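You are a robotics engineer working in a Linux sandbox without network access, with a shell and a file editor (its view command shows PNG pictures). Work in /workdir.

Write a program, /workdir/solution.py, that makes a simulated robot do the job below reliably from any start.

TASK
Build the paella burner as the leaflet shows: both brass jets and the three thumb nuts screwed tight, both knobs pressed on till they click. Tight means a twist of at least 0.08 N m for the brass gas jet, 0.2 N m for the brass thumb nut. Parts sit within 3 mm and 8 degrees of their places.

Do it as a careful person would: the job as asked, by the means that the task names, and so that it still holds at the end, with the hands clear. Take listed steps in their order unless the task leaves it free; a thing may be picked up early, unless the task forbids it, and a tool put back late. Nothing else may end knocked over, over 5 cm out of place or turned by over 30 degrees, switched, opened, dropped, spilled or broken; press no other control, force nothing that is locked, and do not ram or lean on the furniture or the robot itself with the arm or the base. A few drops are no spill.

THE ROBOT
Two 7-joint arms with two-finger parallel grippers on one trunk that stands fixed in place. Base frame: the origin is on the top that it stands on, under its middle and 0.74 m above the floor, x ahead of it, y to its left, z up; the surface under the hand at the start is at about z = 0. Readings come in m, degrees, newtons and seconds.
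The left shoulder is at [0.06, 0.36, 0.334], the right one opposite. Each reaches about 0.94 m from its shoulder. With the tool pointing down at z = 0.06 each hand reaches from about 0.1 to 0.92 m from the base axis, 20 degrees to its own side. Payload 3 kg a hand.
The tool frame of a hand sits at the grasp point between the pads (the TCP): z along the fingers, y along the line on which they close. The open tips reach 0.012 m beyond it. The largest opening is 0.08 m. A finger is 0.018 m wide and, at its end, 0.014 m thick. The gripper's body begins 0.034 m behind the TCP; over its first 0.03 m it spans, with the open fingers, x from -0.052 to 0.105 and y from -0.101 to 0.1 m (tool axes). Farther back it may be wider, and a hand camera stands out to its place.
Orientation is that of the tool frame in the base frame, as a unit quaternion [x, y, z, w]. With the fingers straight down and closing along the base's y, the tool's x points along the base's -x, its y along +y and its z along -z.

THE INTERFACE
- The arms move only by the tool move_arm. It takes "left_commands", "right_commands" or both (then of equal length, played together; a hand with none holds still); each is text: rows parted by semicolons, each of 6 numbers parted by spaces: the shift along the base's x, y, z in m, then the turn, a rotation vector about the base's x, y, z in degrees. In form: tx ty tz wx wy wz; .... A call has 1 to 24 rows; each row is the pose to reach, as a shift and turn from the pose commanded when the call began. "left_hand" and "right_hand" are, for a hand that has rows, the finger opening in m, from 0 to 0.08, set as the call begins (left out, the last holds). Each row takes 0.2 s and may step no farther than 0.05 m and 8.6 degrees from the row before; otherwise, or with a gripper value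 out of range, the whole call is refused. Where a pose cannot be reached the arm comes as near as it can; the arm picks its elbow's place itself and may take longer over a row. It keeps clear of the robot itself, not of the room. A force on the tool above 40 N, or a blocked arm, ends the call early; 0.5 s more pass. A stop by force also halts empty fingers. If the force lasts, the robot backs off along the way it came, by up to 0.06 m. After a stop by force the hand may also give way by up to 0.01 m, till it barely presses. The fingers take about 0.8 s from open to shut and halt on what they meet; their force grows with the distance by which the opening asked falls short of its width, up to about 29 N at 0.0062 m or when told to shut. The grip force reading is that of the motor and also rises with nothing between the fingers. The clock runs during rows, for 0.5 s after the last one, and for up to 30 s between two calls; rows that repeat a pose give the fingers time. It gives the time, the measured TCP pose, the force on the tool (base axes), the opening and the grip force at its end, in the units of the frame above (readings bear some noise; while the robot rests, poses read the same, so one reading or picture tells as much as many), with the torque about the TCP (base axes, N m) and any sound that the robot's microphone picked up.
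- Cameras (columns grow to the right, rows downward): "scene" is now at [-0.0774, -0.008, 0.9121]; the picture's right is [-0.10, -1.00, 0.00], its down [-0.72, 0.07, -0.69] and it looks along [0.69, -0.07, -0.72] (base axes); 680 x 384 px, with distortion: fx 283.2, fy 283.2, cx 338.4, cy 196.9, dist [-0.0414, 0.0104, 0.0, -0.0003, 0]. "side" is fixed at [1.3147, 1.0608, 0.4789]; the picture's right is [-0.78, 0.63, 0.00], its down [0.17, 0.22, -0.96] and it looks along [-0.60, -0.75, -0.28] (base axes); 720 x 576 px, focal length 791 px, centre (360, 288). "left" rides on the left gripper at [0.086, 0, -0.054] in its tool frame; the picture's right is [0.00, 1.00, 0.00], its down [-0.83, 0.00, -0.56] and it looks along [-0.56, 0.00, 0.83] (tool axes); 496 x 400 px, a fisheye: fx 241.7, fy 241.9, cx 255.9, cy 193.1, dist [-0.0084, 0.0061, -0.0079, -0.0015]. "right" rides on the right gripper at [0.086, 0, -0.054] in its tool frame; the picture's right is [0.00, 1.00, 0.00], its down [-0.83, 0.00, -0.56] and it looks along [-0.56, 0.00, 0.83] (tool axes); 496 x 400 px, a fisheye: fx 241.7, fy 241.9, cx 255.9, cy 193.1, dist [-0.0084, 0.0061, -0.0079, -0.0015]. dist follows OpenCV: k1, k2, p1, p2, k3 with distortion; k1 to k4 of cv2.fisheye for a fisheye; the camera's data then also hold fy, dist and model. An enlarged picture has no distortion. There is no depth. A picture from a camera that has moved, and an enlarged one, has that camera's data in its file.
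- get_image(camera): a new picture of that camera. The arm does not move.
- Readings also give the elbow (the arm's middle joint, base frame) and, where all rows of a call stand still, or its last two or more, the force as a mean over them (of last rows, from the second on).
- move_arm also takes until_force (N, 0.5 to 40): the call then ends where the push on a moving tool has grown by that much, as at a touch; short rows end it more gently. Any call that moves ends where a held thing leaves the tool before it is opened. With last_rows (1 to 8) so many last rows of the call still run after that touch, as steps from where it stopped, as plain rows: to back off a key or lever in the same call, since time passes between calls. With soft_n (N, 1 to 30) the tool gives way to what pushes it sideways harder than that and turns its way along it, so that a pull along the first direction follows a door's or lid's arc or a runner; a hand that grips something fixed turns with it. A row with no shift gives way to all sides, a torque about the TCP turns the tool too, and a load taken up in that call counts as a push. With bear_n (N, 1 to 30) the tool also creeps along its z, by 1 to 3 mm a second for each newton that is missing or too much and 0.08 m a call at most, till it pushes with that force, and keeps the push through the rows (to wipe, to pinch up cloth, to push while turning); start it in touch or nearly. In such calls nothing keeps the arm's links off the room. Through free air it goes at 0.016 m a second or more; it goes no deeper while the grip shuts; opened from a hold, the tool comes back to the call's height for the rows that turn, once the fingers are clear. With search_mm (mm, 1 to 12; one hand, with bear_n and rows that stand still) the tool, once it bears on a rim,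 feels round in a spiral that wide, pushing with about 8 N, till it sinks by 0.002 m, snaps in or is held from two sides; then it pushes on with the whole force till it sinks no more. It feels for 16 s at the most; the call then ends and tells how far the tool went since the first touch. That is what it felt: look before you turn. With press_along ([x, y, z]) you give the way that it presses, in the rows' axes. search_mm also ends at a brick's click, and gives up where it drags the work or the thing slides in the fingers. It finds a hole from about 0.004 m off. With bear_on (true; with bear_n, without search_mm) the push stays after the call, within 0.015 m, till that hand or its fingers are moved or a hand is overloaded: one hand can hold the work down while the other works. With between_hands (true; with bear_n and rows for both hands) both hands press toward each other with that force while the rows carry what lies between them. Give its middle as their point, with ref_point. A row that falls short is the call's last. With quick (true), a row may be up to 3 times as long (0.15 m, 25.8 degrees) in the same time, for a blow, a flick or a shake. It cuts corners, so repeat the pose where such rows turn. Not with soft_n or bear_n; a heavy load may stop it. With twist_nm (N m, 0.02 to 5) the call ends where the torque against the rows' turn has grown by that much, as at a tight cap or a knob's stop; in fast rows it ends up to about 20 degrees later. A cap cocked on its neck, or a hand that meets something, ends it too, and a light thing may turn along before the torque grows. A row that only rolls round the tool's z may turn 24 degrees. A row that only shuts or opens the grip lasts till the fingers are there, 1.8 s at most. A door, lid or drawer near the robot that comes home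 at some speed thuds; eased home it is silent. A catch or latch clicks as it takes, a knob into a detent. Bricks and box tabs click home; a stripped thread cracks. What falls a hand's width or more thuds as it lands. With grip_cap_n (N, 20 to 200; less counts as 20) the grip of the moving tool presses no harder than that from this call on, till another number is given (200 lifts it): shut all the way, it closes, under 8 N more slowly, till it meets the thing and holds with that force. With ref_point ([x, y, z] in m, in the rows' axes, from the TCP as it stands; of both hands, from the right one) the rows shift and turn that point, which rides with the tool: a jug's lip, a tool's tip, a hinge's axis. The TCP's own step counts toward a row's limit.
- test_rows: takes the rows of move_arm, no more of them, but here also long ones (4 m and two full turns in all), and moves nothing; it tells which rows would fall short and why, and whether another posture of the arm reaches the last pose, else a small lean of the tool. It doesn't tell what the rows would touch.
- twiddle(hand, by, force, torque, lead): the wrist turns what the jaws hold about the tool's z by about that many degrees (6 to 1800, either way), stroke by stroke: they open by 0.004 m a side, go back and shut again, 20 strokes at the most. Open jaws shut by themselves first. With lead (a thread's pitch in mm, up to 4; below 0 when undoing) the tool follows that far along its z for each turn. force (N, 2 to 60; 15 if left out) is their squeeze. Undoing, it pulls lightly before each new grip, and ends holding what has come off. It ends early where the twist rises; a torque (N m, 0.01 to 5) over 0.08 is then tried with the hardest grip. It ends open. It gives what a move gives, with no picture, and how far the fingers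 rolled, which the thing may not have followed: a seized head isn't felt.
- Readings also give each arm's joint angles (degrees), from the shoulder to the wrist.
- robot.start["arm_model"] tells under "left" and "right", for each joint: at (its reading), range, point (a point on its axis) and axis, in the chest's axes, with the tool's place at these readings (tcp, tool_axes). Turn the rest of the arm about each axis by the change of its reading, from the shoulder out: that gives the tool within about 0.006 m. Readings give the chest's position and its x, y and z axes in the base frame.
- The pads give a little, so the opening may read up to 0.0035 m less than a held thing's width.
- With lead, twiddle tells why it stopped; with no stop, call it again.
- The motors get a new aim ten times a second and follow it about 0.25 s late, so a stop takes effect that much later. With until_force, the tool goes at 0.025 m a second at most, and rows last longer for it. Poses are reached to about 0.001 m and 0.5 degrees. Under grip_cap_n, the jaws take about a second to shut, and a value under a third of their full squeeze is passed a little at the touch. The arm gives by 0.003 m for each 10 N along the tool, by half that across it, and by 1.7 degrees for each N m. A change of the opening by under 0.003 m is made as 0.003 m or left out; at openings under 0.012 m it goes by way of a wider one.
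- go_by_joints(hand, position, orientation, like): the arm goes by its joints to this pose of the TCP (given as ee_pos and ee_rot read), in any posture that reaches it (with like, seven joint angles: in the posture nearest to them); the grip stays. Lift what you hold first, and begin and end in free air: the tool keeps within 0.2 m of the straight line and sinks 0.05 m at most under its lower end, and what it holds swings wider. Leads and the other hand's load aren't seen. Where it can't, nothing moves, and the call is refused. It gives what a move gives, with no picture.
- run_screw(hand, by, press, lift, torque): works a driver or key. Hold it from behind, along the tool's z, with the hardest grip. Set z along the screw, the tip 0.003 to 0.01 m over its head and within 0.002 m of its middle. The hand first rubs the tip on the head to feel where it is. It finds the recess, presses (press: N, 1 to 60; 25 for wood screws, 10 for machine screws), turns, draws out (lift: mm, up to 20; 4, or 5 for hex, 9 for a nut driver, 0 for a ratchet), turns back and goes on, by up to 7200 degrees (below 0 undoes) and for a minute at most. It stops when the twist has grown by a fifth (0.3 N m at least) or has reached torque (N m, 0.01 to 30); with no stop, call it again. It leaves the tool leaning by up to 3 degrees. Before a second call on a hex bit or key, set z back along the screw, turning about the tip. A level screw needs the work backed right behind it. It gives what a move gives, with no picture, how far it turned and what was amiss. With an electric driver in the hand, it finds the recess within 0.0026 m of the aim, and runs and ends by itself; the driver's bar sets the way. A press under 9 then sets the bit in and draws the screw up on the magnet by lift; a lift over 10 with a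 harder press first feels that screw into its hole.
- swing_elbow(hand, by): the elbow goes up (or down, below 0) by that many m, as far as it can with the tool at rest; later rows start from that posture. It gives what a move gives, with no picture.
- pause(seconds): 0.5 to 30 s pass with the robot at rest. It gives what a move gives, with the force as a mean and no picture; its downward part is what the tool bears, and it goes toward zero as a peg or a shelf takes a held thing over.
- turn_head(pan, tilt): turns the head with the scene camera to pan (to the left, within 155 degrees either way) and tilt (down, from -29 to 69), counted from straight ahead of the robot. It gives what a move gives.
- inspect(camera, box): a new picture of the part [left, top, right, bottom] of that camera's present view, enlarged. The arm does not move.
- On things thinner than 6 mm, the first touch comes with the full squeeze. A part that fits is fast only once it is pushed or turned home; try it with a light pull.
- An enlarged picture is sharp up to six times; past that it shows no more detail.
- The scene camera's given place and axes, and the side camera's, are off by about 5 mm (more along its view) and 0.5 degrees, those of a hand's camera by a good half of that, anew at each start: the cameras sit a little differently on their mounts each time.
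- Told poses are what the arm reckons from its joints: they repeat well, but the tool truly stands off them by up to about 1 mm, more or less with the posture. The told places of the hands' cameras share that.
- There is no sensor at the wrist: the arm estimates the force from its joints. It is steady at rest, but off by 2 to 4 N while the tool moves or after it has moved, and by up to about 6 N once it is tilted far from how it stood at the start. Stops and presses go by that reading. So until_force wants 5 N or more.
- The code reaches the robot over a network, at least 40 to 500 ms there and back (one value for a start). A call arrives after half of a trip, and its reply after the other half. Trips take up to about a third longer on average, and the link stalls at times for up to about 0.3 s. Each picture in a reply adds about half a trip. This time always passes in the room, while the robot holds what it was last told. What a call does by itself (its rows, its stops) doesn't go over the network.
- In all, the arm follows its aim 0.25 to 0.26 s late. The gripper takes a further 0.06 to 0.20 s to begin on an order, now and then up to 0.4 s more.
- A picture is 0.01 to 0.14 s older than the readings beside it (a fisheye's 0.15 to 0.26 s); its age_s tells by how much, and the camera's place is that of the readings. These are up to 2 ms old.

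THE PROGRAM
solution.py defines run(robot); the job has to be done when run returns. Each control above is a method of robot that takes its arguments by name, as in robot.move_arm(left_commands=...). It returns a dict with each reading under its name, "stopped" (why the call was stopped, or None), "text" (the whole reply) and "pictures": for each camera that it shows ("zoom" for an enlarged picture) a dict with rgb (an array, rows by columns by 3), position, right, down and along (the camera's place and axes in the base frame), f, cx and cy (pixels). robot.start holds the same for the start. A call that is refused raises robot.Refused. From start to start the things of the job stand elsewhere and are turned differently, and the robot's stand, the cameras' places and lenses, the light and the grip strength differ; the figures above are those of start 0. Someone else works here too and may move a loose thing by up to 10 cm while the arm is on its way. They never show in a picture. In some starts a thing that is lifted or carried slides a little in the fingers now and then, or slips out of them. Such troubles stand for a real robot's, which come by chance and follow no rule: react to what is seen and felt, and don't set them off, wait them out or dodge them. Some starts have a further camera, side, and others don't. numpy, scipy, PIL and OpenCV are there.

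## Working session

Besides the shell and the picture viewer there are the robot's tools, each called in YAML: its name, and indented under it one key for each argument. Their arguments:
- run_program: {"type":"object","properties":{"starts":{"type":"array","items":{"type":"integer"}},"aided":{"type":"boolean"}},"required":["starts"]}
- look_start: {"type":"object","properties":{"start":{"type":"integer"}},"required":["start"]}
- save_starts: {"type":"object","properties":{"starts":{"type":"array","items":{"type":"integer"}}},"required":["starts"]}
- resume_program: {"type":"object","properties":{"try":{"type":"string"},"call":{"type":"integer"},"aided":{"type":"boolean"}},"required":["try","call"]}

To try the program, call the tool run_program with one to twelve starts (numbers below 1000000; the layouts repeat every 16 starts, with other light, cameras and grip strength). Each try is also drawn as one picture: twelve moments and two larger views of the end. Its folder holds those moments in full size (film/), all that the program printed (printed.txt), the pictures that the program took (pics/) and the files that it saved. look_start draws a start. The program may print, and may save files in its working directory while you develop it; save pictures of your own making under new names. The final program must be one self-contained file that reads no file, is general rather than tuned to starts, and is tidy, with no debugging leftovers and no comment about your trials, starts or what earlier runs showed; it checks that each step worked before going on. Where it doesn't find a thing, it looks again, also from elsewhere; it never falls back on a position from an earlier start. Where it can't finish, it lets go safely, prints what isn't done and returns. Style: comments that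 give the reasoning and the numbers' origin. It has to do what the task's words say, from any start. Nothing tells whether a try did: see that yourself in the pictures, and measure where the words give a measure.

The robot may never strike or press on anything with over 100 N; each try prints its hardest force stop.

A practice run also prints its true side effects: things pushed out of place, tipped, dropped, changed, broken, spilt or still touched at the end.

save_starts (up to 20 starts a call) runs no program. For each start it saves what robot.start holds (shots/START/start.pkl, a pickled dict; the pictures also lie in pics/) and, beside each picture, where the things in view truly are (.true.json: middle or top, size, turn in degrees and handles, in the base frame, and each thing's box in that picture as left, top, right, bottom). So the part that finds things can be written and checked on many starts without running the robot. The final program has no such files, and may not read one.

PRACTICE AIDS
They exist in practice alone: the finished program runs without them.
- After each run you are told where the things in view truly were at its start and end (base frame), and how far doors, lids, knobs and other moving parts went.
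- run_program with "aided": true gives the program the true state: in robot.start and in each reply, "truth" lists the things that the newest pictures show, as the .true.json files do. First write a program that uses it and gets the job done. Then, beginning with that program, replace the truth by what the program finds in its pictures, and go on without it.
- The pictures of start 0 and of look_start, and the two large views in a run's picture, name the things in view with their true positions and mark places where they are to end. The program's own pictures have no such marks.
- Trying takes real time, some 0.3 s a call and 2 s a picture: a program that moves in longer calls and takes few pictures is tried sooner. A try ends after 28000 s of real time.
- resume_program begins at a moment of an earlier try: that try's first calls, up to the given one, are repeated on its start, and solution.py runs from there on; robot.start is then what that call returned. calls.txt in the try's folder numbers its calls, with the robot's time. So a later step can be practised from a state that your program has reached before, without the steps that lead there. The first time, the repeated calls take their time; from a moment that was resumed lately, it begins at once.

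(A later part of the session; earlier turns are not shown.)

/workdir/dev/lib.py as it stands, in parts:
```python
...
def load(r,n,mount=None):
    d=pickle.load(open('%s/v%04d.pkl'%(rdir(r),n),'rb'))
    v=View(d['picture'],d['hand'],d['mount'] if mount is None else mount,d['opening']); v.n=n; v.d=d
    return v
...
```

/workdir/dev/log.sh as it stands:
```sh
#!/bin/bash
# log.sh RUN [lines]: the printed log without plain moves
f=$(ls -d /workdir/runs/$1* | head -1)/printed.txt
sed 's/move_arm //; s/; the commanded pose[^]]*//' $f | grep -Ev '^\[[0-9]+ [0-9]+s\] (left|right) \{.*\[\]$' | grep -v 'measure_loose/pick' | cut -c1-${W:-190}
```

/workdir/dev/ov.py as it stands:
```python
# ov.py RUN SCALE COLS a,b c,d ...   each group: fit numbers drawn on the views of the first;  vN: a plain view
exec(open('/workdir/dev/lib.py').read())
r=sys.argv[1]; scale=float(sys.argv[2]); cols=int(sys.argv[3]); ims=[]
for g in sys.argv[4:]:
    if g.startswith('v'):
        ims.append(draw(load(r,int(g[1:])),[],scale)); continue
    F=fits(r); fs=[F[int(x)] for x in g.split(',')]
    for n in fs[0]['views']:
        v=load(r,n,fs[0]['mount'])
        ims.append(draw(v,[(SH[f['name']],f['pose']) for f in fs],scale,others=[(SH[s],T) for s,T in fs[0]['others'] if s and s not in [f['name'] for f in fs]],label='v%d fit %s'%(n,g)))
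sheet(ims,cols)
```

resume_program:
  try: "018_start1"
  call: 354

```text
start 1: the program ran to its end; ended at 927 s after 58 calls; force stops 0; side effects: pb nut2 is still touched; picture: runs/019_start1/film.png
truly, at the start (base frame, m): paella burner base middle [0.525, -0.075, 0.045], turned 90.0 degrees; air collar middle [0.657, -0.36, 0.022], turned 90.0 degrees; small burner ring middle [0.506, -0.386, 0.019], turned -30.0 degrees; air collar middle [0.657, -0.295, 0.022], turned 90.0 degrees; large burner ring middle [0.506, -0.384, 0.019], turned 30.0 degrees; iron pan rest middle [0.599, 0.178, 0.022], turned 90.0 degrees; wind guard middle [0.541, 0.199, 0.039], turned 90.0 degrees; iron pan rest middle [0.599, 0.3, 0.022], turned 90.0 degrees; wind guard middle [0.486, 0.199, 0.039], turned 90.0 degrees; iron pan rest middle [0.659, 0.178, 0.022], turned 90.0 degrees; wind guard middle [0.431, 0.199, 0.039], turned 90.0 degrees; brass gas jet middle [0.657, -0.475, 0.014], turned 90.0 degrees; red gas knob middle [0.659, 0.267, 0.015], turned 90.0 degrees; brass gas jet middle [0.657, -0.42, 0.014], turned 90.0 degrees; red gas knob middle [0.659, 0.329, 0.015], turned 90.0 degrees; brass thumb nut middle [0.545, 0.329, 0.012], turned 90.0 degrees
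truly, at the end (base frame, m): paella burner base middle [0.525, -0.075, 0.045], turned 90.0 degrees; air collar middle [0.533, -0.095, 0.028], turned -179.0 degrees; small burner ring middle [0.501, -0.077, 0.05], turned -30.0 degrees; air collar middle [0.574, -0.031, 0.028], turned 180.0 degrees; large burner ring middle [0.501, -0.073, 0.05], turned 30.0 degrees; iron pan rest middle [0.405, -0.075, 0.083], turned 180.0 degrees; wind guard middle [0.541, 0.199, 0.039], turned 90.0 degrees; iron pan rest middle [0.544, 0.005, 0.083], turned 59.0 degrees; wind guard middle [0.486, 0.199, 0.039], turned 90.0 degrees; iron pan rest middle [0.544, -0.156, 0.083], turned -60.0 degrees; wind guard middle [0.431, 0.199, 0.039], turned 90.0 degrees; red gas knob middle [0.659, 0.267, 0.015], turned 90.0 degrees; red gas knob middle [0.659, 0.329, 0.015], turned 90.0 degrees; brass thumb nut middle [0.545, 0.329, 0.012], turned 90.0 degrees; brass thumb nut middle [0.488, 0.329, 0.012], turned 90.0 degrees; brass thumb nut middle [0.559, -0.181, 0.091], turned 121.0 degrees
 (430.60 329.30 37.00) yaw -50.57 lean (0.04 0.36) w 22.3 F [-0.2, -1.1, -3.0] T [0.07, 0.19, -0.09] []
[404 909s] picked w 22.3 (0.49 0.01 -17.60) yaw 50.32 lean (0.04 -0.05) q [-79.5, 49.7, 66.6, 150.7, -85.2, 44.8, 9.8] grip 32.1
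[404 909s] == checkpoint insert
[405 911s] move_arm left {} (430.40 329.70 135.70) yaw -50.57 lean (0.04 0.36) w 22.3 F [-0.4, -0.3, -3.1] T [-0.29, -0.14, -0.06] []
[406 914s] move_arm left {} (557.80 -182.70 136.10) yaw -20.73 lean (0.02 0.11) w 22.3 F [0.0, -0.8, -0.9] T [0.11, 0.2, -0.02] []
[407 916s] move_arm left {'until_force': 12} (557.80 -182.50 117.20) yaw -20.73 lean (0.02 0.11) w 22.3 F [0.5, -1.1, -1.2] T [-0.08, 0.01, -0.02] []
[409 916s]   fit#60 measure_held/line_up/insert thumb nut [408, 409] (0.86 -0.22 -17.83) yaw 50.32 lean (0.12 -0.73) q 0.92
[409 916s]   fit#61 measure_base/line_up/insert base [408, 409] (497.95 -75.17 0.04) yaw -0.11 lean (0.04 0.02) q 0.83
[410 919s] move_arm left {'until_force': 8} (558.70 -180.10 110.50) yaw -20.73 lean (0.10 0.56) w 22.3 F [-0.8, -0.2, -1.0] T [0.02, 0.08, -0.05] []
[411 922s] move_arm left {'until_force': 6} (558.20 -180.40 100.80) yaw -20.73 lean (0.10 0.56) w 22.3 F [-0.4, 0.2, -2.2] T [-0.35, -0.11, 0.11] ["stopped in row 8 (left hand): the force on the tool changed by as much as was asked; the commanded pose now lies on the row's line, as far along as the tool got"]
search from [-0.07  0.14  5.51]
[412 927s] move_arm left {'bear_n': 8, 'search_mm': 3} (558.30 -180.40 100.70) yaw -21.32 lean (-0.10 0.72) w 22.3 F [-1.3, 0.8, -1.2] T [-0.16, -0.13, -0.05] ['the left tool went since the first touch: [0.0, 0.0, -0.0001]', 'stopped in row 2 (left hand): it sank and bears again, or is held from two sides; the commanded pose is now the measured one']
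gap 5.406984995414547 [0.03 0.14]
Traceback (most recent call last):
  File "solution.py", line 1283, in run
    try: _run(robot)
         ~~~~^^^^^^^
  File "solution.py", line 1195, in run
    job.build()
    ~~~~~~~~~^^
  File "solution.py", line 1189, in build
    self.install(kind)
    ~~~~~~~~~~~~^^^^^^
  File "solution.py", line 1259, in g
    r = f(self, *a, **k)
  File "solution.py", line 1176, in install
    gap = self.insert()
  File "solution.py", line 1259, in g
    r = f(self, *a, **k)
  File "solution.py", line 1088, in insert
    raise Snag(f'the {kind.name} met something {gap:.1f} mm above its seat')
<run_path>.Snag: the thumb nut met something 5.4 mm above its seat
[412 927s] real time 163 cpu 8 views 12
```

```bash
/workdir/dev/log.sh 019 | head -120
```

```text
[354 0s] == checkpoint pan rest
[358 806s]   fit#1 measure_loose/survey/fetch/install wind guard [358] (526.18 199.11 4.08) yaw -178.91 lean (-0.16 -0.01) q 0.4
[358 806s] pick pan rest right seat None merit 2.9 (599.70 154.69 42.85) yaw 89.31 lean (0.34 0.01) -> (512.72 -360.82 42.50) yaw -105.56 lean (0.00 0.00)
[365 824s] picked w 11.7 (51.88 0.17 -38.62) yaw -179.90 lean (0.12 -0.05) q [34.6, 56.8, 12.7, 73.0, -13.5, 51.6, -39.1] grip 32.1
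[371 842s] right {'until_force': 6} (513.40 -360.60 42.80) yaw -105.85 lean (0.05 -0.25) w 11.7 F [-2.7, -0.8, 1.5] T [0.3, -0.55, 0.16] ["stopped in row 11 (right hand): the force on the to
[375 849s] pick pan rest right seat 2 merit 7.4 (499.47 -410.29 18.40) yaw 73.82 lean (0.06 0.33) -> (374.88 -74.16 80.93) yaw -0.17 lean (0.05 -0.01)
[382 864s] picked w 23.8 (0.01 0.01 -14.54) yaw -0.02 lean (0.03 0.19) q [10.3, 22.3, -12.7, 145.5, 22.0, 13.6, -96.8] grip 32.3
[382 864s] == checkpoint insert
[387 873s]   fit#42 measure_held/line_up/insert pan rest [386, 387] (-0.78 -0.15 -13.81) yaw 0.04 lean (0.10 0.70) q 0.87
[387 873s]   fit#43 measure_base/line_up/insert base [386, 387] (498.40 -76.33 0.18) yaw -0.37 lean (0.10 -0.02) q 0.83
gap -0.5648867238634523 [0.11 0.41]
[393 885s]   fit#44 measure_base/check/install base [392, 393] (498.44 -76.42 0.07) yaw -0.40 lean (0.10 0.00) q 0.87
[393 885s]   fit#45 check/install/build pan rest [392, 393] (376.29 -75.63 65.97) yaw -0.96 lean (-0.31 2.57) q 0.84
check pan rest 1.461920511122085 0.840630472854641
[393 885s] == checkpoint thumb nut
[397 893s] pick thumb nut left seat 0 merit 7.5 (431.32 328.61 21.11) yaw -50.25 lean (0.02 -0.00) -> (558.71 -182.67 93.88) yaw -20.40 lean (0.10 0.00)
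[404 909s] picked w 22.3 (0.49 0.01 -17.60) yaw 50.32 lean (0.04 -0.05) q [-79.5, 49.7, 66.6, 150.7, -85.2, 44.8, 9.8] grip 32.1
[404 909s] == checkpoint insert
[409 916s]   fit#60 measure_held/line_up/insert thumb nut [408, 409] (0.86 -0.22 -17.83) yaw 50.32 lean (0.12 -0.73) q 0.92
[409 916s]   fit#61 measure_base/line_up/insert base [408, 409] (497.95 -75.17 0.04) yaw -0.11 lean (0.04 0.02) q 0.83
[411 922s] left {'until_force': 6} (558.20 -180.40 100.80) yaw -20.73 lean (0.10 0.56) w 22.3 F [-0.4, 0.2, -2.2] T [-0.35, -0.11, 0.11] ["stopped in row 8 (left hand): the force on the tool
search from [-0.07  0.14  5.51]
[412 927s] left {'bear_n': 8, 'search_mm': 3} (558.30 -180.40 100.70) yaw -21.32 lean (-0.10 0.72) w 22.3 F [-1.3, 0.8, -1.2] T [-0.16, -0.13, -0.05] ['the left tool went since the first tou
gap 5.406984995414547 [0.03 0.14]
Traceback (most recent call last):
  File "solution.py", line 1283, in run
    try: _run(robot)
         ~~~~^^^^^^^
  File "solution.py", line 1195, in run
    job.build()
    ~~~~~~~~~^^
  File "solution.py", line 1189, in build
    self.install(kind)
    ~~~~~~~~~~~~^^^^^^
  File "solution.py", line 1259, in g
    r = f(self, *a, **k)
  File "solution.py", line 1176, in install
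    gap = self.insert()
  File "solution.py", line 1259, in g
    r = f(self, *a, **k)
  File "solution.py", line 1088, in insert
    raise Snag(f'the {kind.name} met something {gap:.1f} mm above its seat')
<run_path>.Snag: the thumb nut met something 5.4 mm above its seat
[412 927s] real time 163 cpu 8 views 12
```

View /workdir/runs/019_start1/film.png

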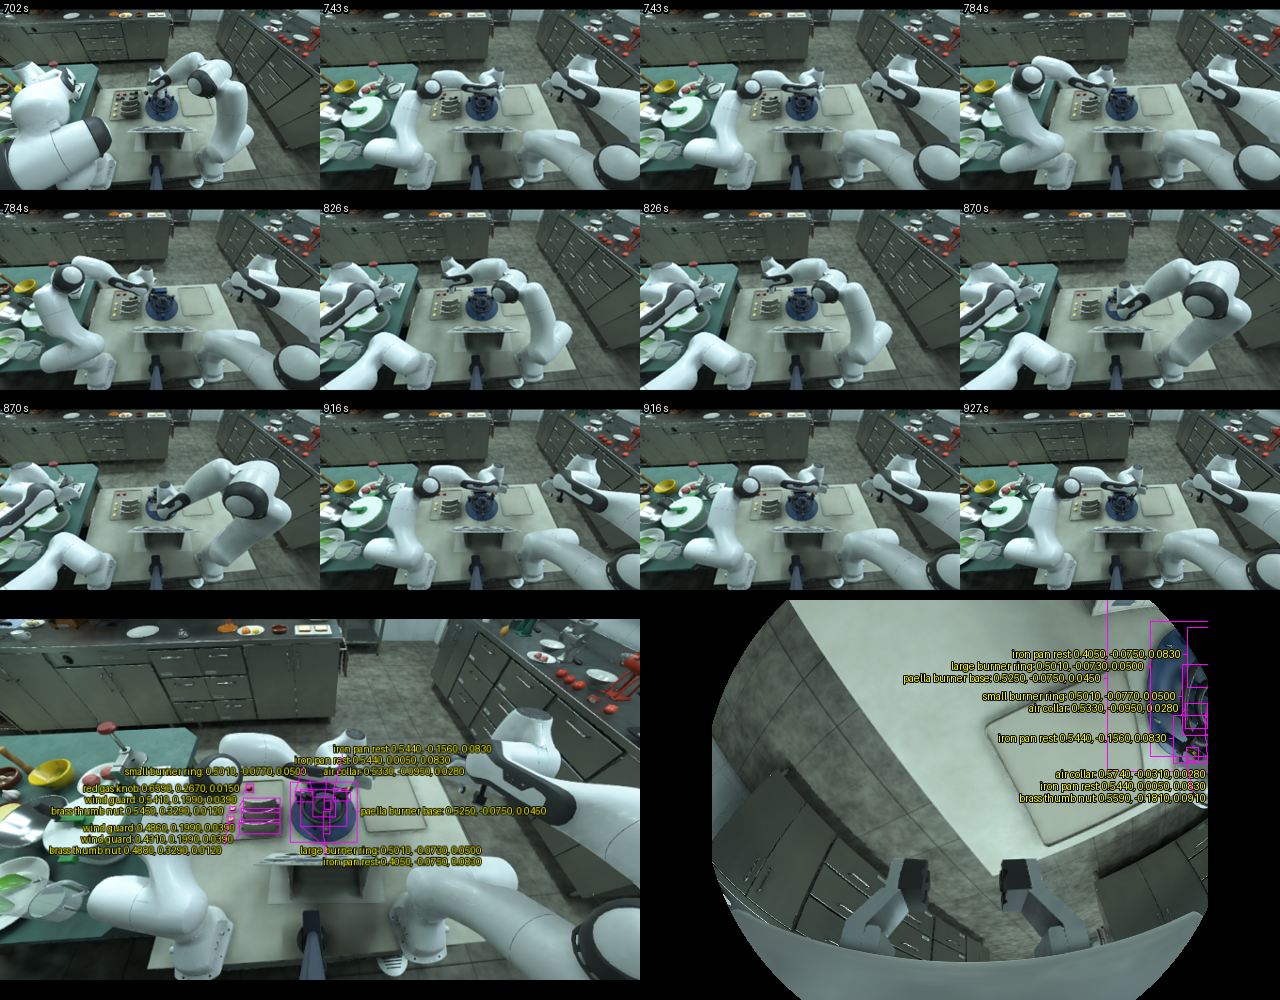

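```bash
cd /workdir; python3 - <<'EOF'
import pickle
s=pickle.load(open('shots/1/start.pkl','rb'))
m=s['arm_model']
for side in ('left','right'):
    print(side, m[side] if not isinstance(m[side],dict) else {k:v for k,v in m[side].items()})
EOF
cd dev; python3 ov.py 019 1.3 2 60,61
```

```text
left {'at': [6.68, -21.59, 4.83, 146.28, 2.23, 55.32, 9.88], 'range': [[-164.0, 164.0], [-99.0, 99.0], [-164.0, 164.0], [6.0, 174.0], [-164.0, 164.0], [-33.0, 179.0], [-209.0, 119.0]], 'point': [[0.06, 0.36, 0.0], [0.06, 0.36, 0.0], [-0.0555, 0.3735, 0.2939], [0.0196, 0.3577, 0.3241], [0.3762, 0.2921, 0.1731], [0.3762, 0.2921, 0.1731], [0.4627, 0.2769, 0.066]], 'axis': [[0.0, 0.0, -1.0], [0.1163, 0.9932, 0.0], [0.3655, -0.0428, -0.9298], [0.1936, 0.9806, 0.031], [-0.8094, 0.1418, 0.5698], [0.1719, 0.9851, -0.0011], [0.0011, 0.0009, 1.0]], 'slides': [False, False, False, False, False, False, False], 'tcp': [0.4626, 0.2768, -0.034], 'tool_axes': [[-1.0, 0.0002, 0.0011], [0.0002, 1.0, -0.0009], [-0.0011, -0.0009, -1.0]]}
right {'at': [14.41, 17.53, 3.76, 96.05, -1.2, 66.38, 18.58], 'range': [[-164.0, 164.0], [-99.0, 99.0], [-164.0, 164.0], [6.0, 174.0], [-164.0, 164.0], [-33.0, 179.0], [-209.0, 119.0]], 'point': [[0.06, -0.36, 0.0], [0.06, -0.36, 0.0], [0.1522, -0.3363, 0.3014], [0.2268, -0.3115, 0.2766], [0.5925, -0.1911, 0.1989], [0.5925, -0.1911, 0.1989], [0.6761, -0.1631, 0.092]], 'axis': [[0.0, 0.0, 1.0], [-0.2489, 0.9685, 0.0], [0.2916, 0.075, 0.9536], [-0.309, 0.9509, 0.0198], [0.8695, 0.2909, -0.3993], [-0.317, 0.9484, 0.0005], [0.0014, 0.001, -1.0]], 'slides': [False, False, False, False, False, False, False], 'tcp': [0.6763, -0.163, -0.008], 'tool_axes': [[-1.0, 0.0017, -0.0014], [0.0017, 1.0, 0.001], [0.0014, 0.001, -1.0]]}
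```

View /workdir/dev/m.png

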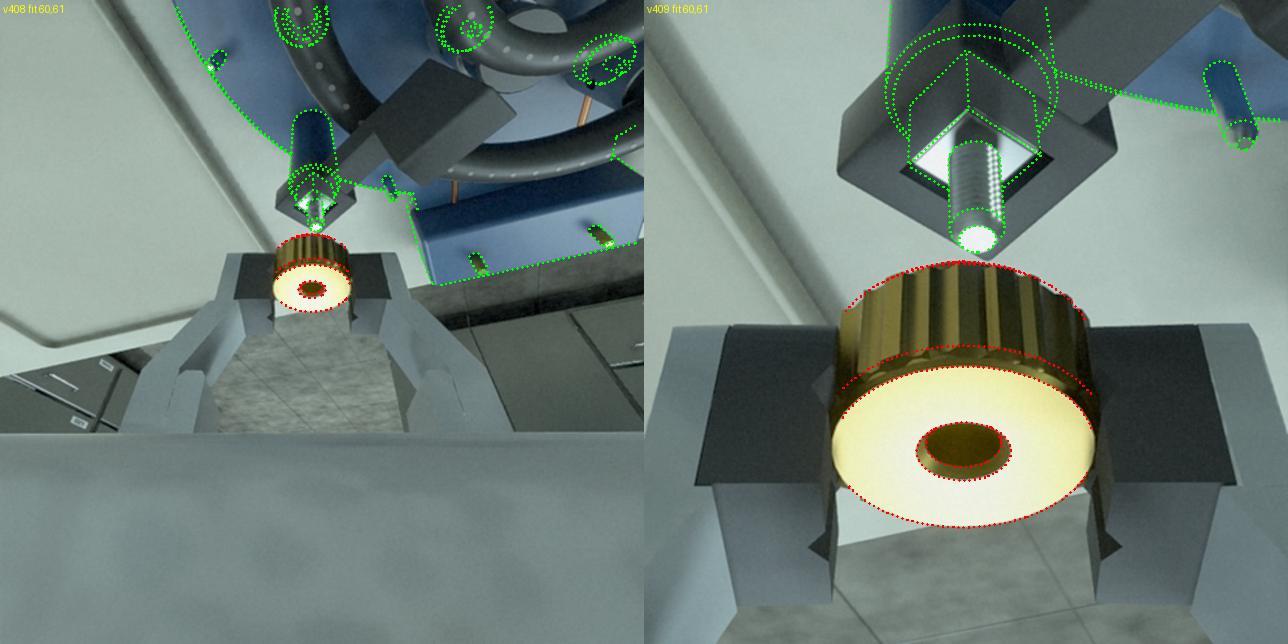

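```bash
cd /workdir/src; wc -l *; cat a_shapes.py
```

```text
  283 a_shapes.py
  245 b_vision.py
  147 c_arm.py
  522 d_job.py
    6 mk.sh
   91 z_debug.py
 1294 total
"""Builds the paella burner in the leaflet's order, guided by the two hand cameras.

Every thing has a mesh whose edges are fitted to enlarged pictures. Just before a part goes in,
it and the base are measured in the same pictures, so the errors of arm and camera cancel. It is
then lowered by touch, and looked at again once the hand has let go.

Lengths are in mm and angles in degrees; only Arm talks to the robot, in metres. A pose is a 4 x 4
matrix. A hand's frame has its origin at the TCP, z up the fingers, y along the line on which they
close and x pointing away from the camera.
"""
import functools
from dataclasses import dataclass

import cv2
import numpy as np
from numpy.linalg import inv, norm
from scipy.spatial import cKDTree
from scipy.spatial.transform import Rotation


# ---------------------------------------------------------------------------------------- poses

def turn(vector):
    return Rotation.from_rotvec(vector, degrees=True).as_matrix()


def rotvec(matrix):
    return Rotation.from_matrix(matrix[:3, :3]).as_rotvec(degrees=True)


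def frame(at=(0, 0, 0), yaw=0, lean=(0, 0, 0)):
    """The pose that is turned by yaw about the vertical, then leant by a rotation vector."""
    pose = np.eye(4)
    pose[:3, :3] = turn(lean) @ turn((0, 0, yaw))
    pose[:3, 3] = at
    return pose


def lean_of(pose):
    axis = np.cross((0, 0, 1), pose[:3, 2])
    size = norm(axis)
    return axis / size * np.degrees(np.arctan2(size, pose[2, 2])) if size > 1e-9 else np.zeros(3)


def yaw_of(pose):
    upright = turn(-lean_of(pose)) @ pose[:3, :3]
    return np.degrees(np.arctan2(upright[1, 0], upright[0, 0]))


def raised(pose, height):
    return frame((0, 0, height)) @ pose


def apply(pose, points):
    return points @ pose[:3, :3].T + pose[:3, 3]


def polar(radius, angle, z=0):
    return np.array([radius * np.cos(np.radians(angle)), radius * np.sin(np.radians(angle)), z])


def wrap(angle):
    return (angle + 180) % 360 - 180


# --------------------------------------------------------------------------------------- meshes

def loft(loops, closed=False):
    """The solid (corners, triangles) skinned over loops of equal length; closed makes a ring."""
    loops = np.asarray(loops, float)
    m, n = loops.shape[:2]
    i, j = np.mgrid[:m if closed else m - 1, :n].reshape(2, -1)
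    a, b = i * n + j, i * n + (j + 1) % n
    c, d = (b + n) % (m * n), (a + n) % (m * n)
    corners, faces = loops.reshape(-1, 3), np.r_[np.c_[a, b, c], np.c_[a, c, d]]
    if not closed:
        k, last, hub = np.arange(n), (m - 1) * n, np.full(n, m * n)
        corners = np.r_[corners, loops[[0, -1]].mean(1)]
        faces = np.r_[faces, np.c_[hub, (k + 1) % n, k],
                      np.c_[hub + 1, last + k, last + (k + 1) % n]]
    outward = np.linalg.det(corners[faces]).sum() > 0
    return corners, faces if outward else faces[:, ::-1]


def lathe(profile, at=(0, 0, 0), sides=28, closed=False):
    """A solid of revolution from (radius, z) pairs."""
    angles = np.arange(sides) * 360 / sides
    return loft([[polar(r, a, z) + at for a in angles] for r, z in profile], closed)


def oblong(half_x, half_y, z, at=(0, 0, 0), yaw=0):
    loop = [(half_x, half_y, z), (-half_x, half_y, z), (-half_x, -half_y, z), (half_x, -half_y, z)]
    return apply(frame(at, yaw), np.array(loop))


def block(half_x, half_y, bottom, top, at=(0, 0, 0), yaw=0):
    return loft([oblong(half_x, half_y, z, at, yaw) for z in (bottom, top)])


class Shape:
    """A triangle mesh. slack is the share by which its apparent width may be off."""

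    def __init__(self, solids, slack=0.001):
        starts = np.cumsum([0] + [len(corners) for corners, _ in solids])
        self.corners = np.concatenate([corners for corners, _ in solids])
        self.faces = np.concatenate([faces + start for (_, faces), start in zip(solids, starts)])
        self.slack = slack
        low, high = self.corners.min(0), self.corners.max(0)
        self.middle = (low + high) / 2
        self.radius = norm(self.corners - self.middle, axis=1).max()
        triangles = self.corners[self.faces]
        self.centres = triangles.mean(1)
        self.areas = np.cross(triangles[:, 1] - triangles[:, 0], triangles[:, 2] - triangles[:, 0])
        # The solids are closed, so sorting lists every edge twice in a row, once for each face.
        pairs = np.sort(self.faces[:, [0, 1, 1, 2, 2, 0]].reshape(-1, 2), axis=1)
        order = np.lexsort(pairs.T)
        self.edges, self.sides = pairs[order][::2], (order // 3).reshape(-1, 2)
        normals = self.areas / norm(self.areas, axis=1, keepdims=True)
        # Facets that meet at under 28 degrees stand for a smooth surface and show no line.
        self.sharp = normals[self.sides].prod(1).sum(1) < np.cos(np.radians(28))

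    def cloud(self):
        """Points about 3 mm apart along all edges, for keeping clear of the shape."""
        points = np.concatenate([np.linspace(a, b, int(norm(b - a) / 2) + 2)
                                 for a, b in self.corners[self.edges]])
        points = points[np.argsort(-points[:, 2])]
        return points[np.unique(np.round(points / 3), axis=0, return_index=True)[1]]

    def facing(self, eye):
        return ((eye - self.centres) * self.areas).sum(1)


# -------------------------------------------------------------------------------------- the kit
# The kit's sizes were measured in enlarged pictures, to about 0.2 mm. The base's frame lies on
# the table under the middle of the disc, with x toward the valve box.

STUDS = ((40, -30), (88, 30))           # radius and bearing, of the small and the large ring
POSTS = (300, 60, 180)                  # bearings, at radius 122
GUARDS = (0, 120, 240)                  # bearings, at radius 135, with pins 33 degrees each way
SPINDLES = ((174, -35), (174, 35))


def base_shape():
    rim = [polar(145.9, a) for a in np.linspace(24.5, 335.5, 80)]
    rim = np.array(rim + [(160, -60.5, 0), (160, 60.5, 0)])
    solids = [loft([rim, rim + (0, 0, 8), 0.986 * rim + (0, 0, 10)])]
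    # The valve box is 52 x 130 x 36.4, with its edges rounded by 4.
    arc = np.linspace(0, 90, 5)
    hubs = oblong(22, 60.8, 0, (173.9, 0, 0))
    levels = [(4, 0)] + [(0.1 + 3.9 * np.cos(a), 32.4 + 4 * np.sin(a)) for a in np.radians(arc)]
    solids.append(loft([[hub + polar(r, 90 * k + a, z) for k, hub in enumerate(hubs) for a in arc]
                        for r, z in levels]))
    for spot in SPINDLES:
        solids.append(lathe([(3.45, 36.4), (3.45, 46.2), (2.35, 48.4)], (*spot, 0), 20))
    for radius, bearing in STUDS:
        at = polar(radius, bearing)
        solids.append(lathe([(11.5, 10), (11.5, 16.15), (10.65, 17)], at))
        solids.append(lathe([(2.9, 17), (2.9, 24.9), (2, 26)], at, 20))
        socket = [(9.85, 10), (9.85, 46.5), (9.35, 47), (6.95, 47), (5.7, 45.8), (5.7, 33)]
        solids += [lathe(socket, polar(radius, bearing + a)) for a in (120, 240)]
    for bearing in POSTS:
        at = polar(122, bearing)
        solids.append(lathe([(10.9, 10), (10.9, 64), (9.9, 65)], at))
        solids.append(block(5.5, 5.5, 65, 76.4, at, bearing))
        solids.append(lathe([(3, 76.4), (3, 87.4), (2, 89)], at, 20))
    for bearing in GUARDS:
        pin = [(3, 10), (3, 27.3), (1.4, 30)]
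        solids += [lathe(pin, polar(135, bearing + a), 20) for a in (-33, 33)]
    return Shape(solids, slack=0.0003)


def ring_shapes(radius, ports):
    """The ring, the same without its ports, and its feet alone. x points to the spigot."""
    section = [(radius + x, 21 + z) for x, z, _ in (polar(8.9, a) for a in range(0, 360, 18))]
    tube = [lathe(section, sides=72, closed=True)]
    feet = [lathe([(10.8, 0), (11.65, 0.9), (11.65, 13)], (radius, 0, 0)),
            lathe([(15, 13), (15, 25), (14, 26)], (radius, 0, 0))]
    for bearing in (120, 240):
        feet.append(lathe([(4.8, 0), (4.8, 12)], polar(radius, bearing), 16))
        feet.append(lathe([(8.6, 12), (8.6, 16)], polar(radius, bearing), 16))
    dots = [lathe([(1.15, 29.8), (1.15, 30)], polar(radius, 360 * k / ports), 8)
            for k in range(ports)]
    return Shape(tube + feet + dots), Shape(tube + feet), Shape(feet)


def rest_shape():
    """The origin lies under the square hole, and x points to the tall block."""
    head = loft([oblong(h, h, z) for h, z in ((6.4, 0), (11.75, 0), (11.75, 11.6), (6.4, 11.6))],
                closed=True)
    sections = ((11.75, 11.75, 11.4), (37.6, 37.6, 11.4), (40, 39.9, 35.4), (65.6, 69.6, 35.4))
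    arm = loft([[(foot, -5.8, 0), (foot, 5.8, 0), (top, 5.8, z), (top, -5.8, z)]
                for foot, top, z in sections])
    return Shape([head, arm], slack=0.003)


def guard_shape():
    """The origin lies under the middle of the plate, and x points to its convex side."""
    hub = np.array((-135, 0, 0))
    section = ((133.45, 0), (136.55, 0), (136.55, 70), (133.45, 70))
    plate = loft([[polar(r, a, z) + hub for r, z in section] for a in np.linspace(-30.6, 30.6, 25)])
    tube = [(3.65, 0), (7.15, 0), (7.15, 29.2), (3.65, 29.2)]
    return Shape([plate] + [lathe(tube, polar(135, a) + hub, closed=True) for a in (-33, 33)])


# Jet, nut and knob have flutes 6 % deep: they get their mean radius, and slack for the rest.
JET_SHAPE = Shape([lathe([(7.3, 0), (7.35, 13.8), (2.95, 20), (0.9, 20), (0.9, 19)])], slack=0.02)
NUT_SHAPE = Shape([lathe([(8, 0), (8, 3.5), (11.6, 3.5), (12.6, 4.7), (12.6, 13.8), (11.5, 15),
                          (4.15, 15), (3.33, 14.2), (3.33, 8)], sides=36)], slack=0.003)
KNOB_SHAPE = Shape([lathe([(15.9, 0), (14.9, 19), (12.7, 21)], sides=36)], slack=0.008)
COLLAR_SHAPE = Shape([lathe([(12.5, 0), (16, 0), (16.5, 0.5), (16.5, 36.5), (16, 37), (13.5, 37),
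                             (12.5, 36)], sides=36, closed=True)], slack=0.002)
BASE_SHAPE = base_shape()


@dataclass(eq=False)
class Grasp:
    pose: np.ndarray        # of the hand, in the part's frame
    width: float            # between the pads
    firm: bool = True       # good for fitting the part, not just for moving it aside

    @property
    def wide(self):
        return self.width + 8


@dataclass(eq=False)
class Kind:
    name: str
    shape: Shape
    colour: str
    seats: list             # where such parts end, in the base's frame
    entry: float            # height over the seat at which the part is clear of the base
    grasps: list
    symmetry: int = 360     # a turn by this much about its axis changes nothing
    twist: float = 0        # N m to which it is screwed down
    clicks: bool = False
    feet: tuple = ((0, 0, 0),)      # the points that have to meet something on the base
    rough: Shape = None     # the shape without fine detail, for a first fit
    key: Shape = None       # the little that tells the yaw of a nearly round part

    @property
    def round(self):
        return self.symmetry < 360


def all_round(height, width):
    return [Grasp(frame((0, 0, height), yaw), width) for yaw in range(0, 360, 10)]


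def both_ways(at, yaw, width, firm=True):
    return [Grasp(frame(at, yaw + half), width, firm) for half in (0, 180)]


def ring_kind(name, stud, ports):
    radius, bearing = stud
    shape, rough, key = ring_shapes(radius, ports)
    # The boss over the spigot has the only upright walls, which keep the ring from drooping.
    return Kind(name, shape, 'dark', [frame((0, 0, 35), bearing)], 12,
                both_ways((radius, 0, 26.5), 90, 30),
                feet=[polar(radius, a) for a in (0, 120, 240)], rough=rough, key=key)


# In the leaflet's order. The twists are the task's, with a margin for the wrist's rough estimate.
KINDS = (
    Kind('jet', JET_SHAPE, 'brass', [frame(polar(r, a, 17)) for r, a in STUDS], 9,
         all_round(16, 14.5), symmetry=10, twist=0.12),
    Kind('air collar', COLLAR_SHAPE, 'steel', [frame(polar(r, a, 10)) for r, a in STUDS], 27,
         all_round(34, 33), symmetry=90),
    ring_kind('small ring', STUDS[0], 28),
    ring_kind('large ring', STUDS[1], 61),
    # Held by its head, with the block away from the camera, a rest hides neither hole nor post.
    # Held by the block's top it could pivot, but there the palm clears a guard that stands near.
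    Kind('pan rest', rest_shape(), 'dark', [frame(polar(122, a, 66), a + 180) for a in POSTS], 23,
         [Grasp(frame((0, 0, 14.5)), 23.5)] + both_ways((52, 0, 38.5), 0, 12, firm=False)),
    Kind('thumb nut', NUT_SHAPE, 'brass', [frame(polar(122, a, 77.5)) for a in POSTS], 12,
         all_round(16.5, 25.5), symmetry=10, twist=0.25),
    Kind('wind guard', guard_shape(), 'steel', [frame(polar(135, a, 10), a) for a in GUARDS], 20,
         [grasp for a in (0, -5, 5) for grasp in both_ways(polar(135, a, 64) - (135, 0, 0), a + 90, 3)],
         feet=[polar(135, a) - (135, 0, 0) for a in (-33, 33)]),
    Kind('knob', KNOB_SHAPE, 'red', [frame((*spot, 37)) for spot in SPINDLES], 12,
         all_round(18, 30.5), symmetry=30, clicks=True),
)
```

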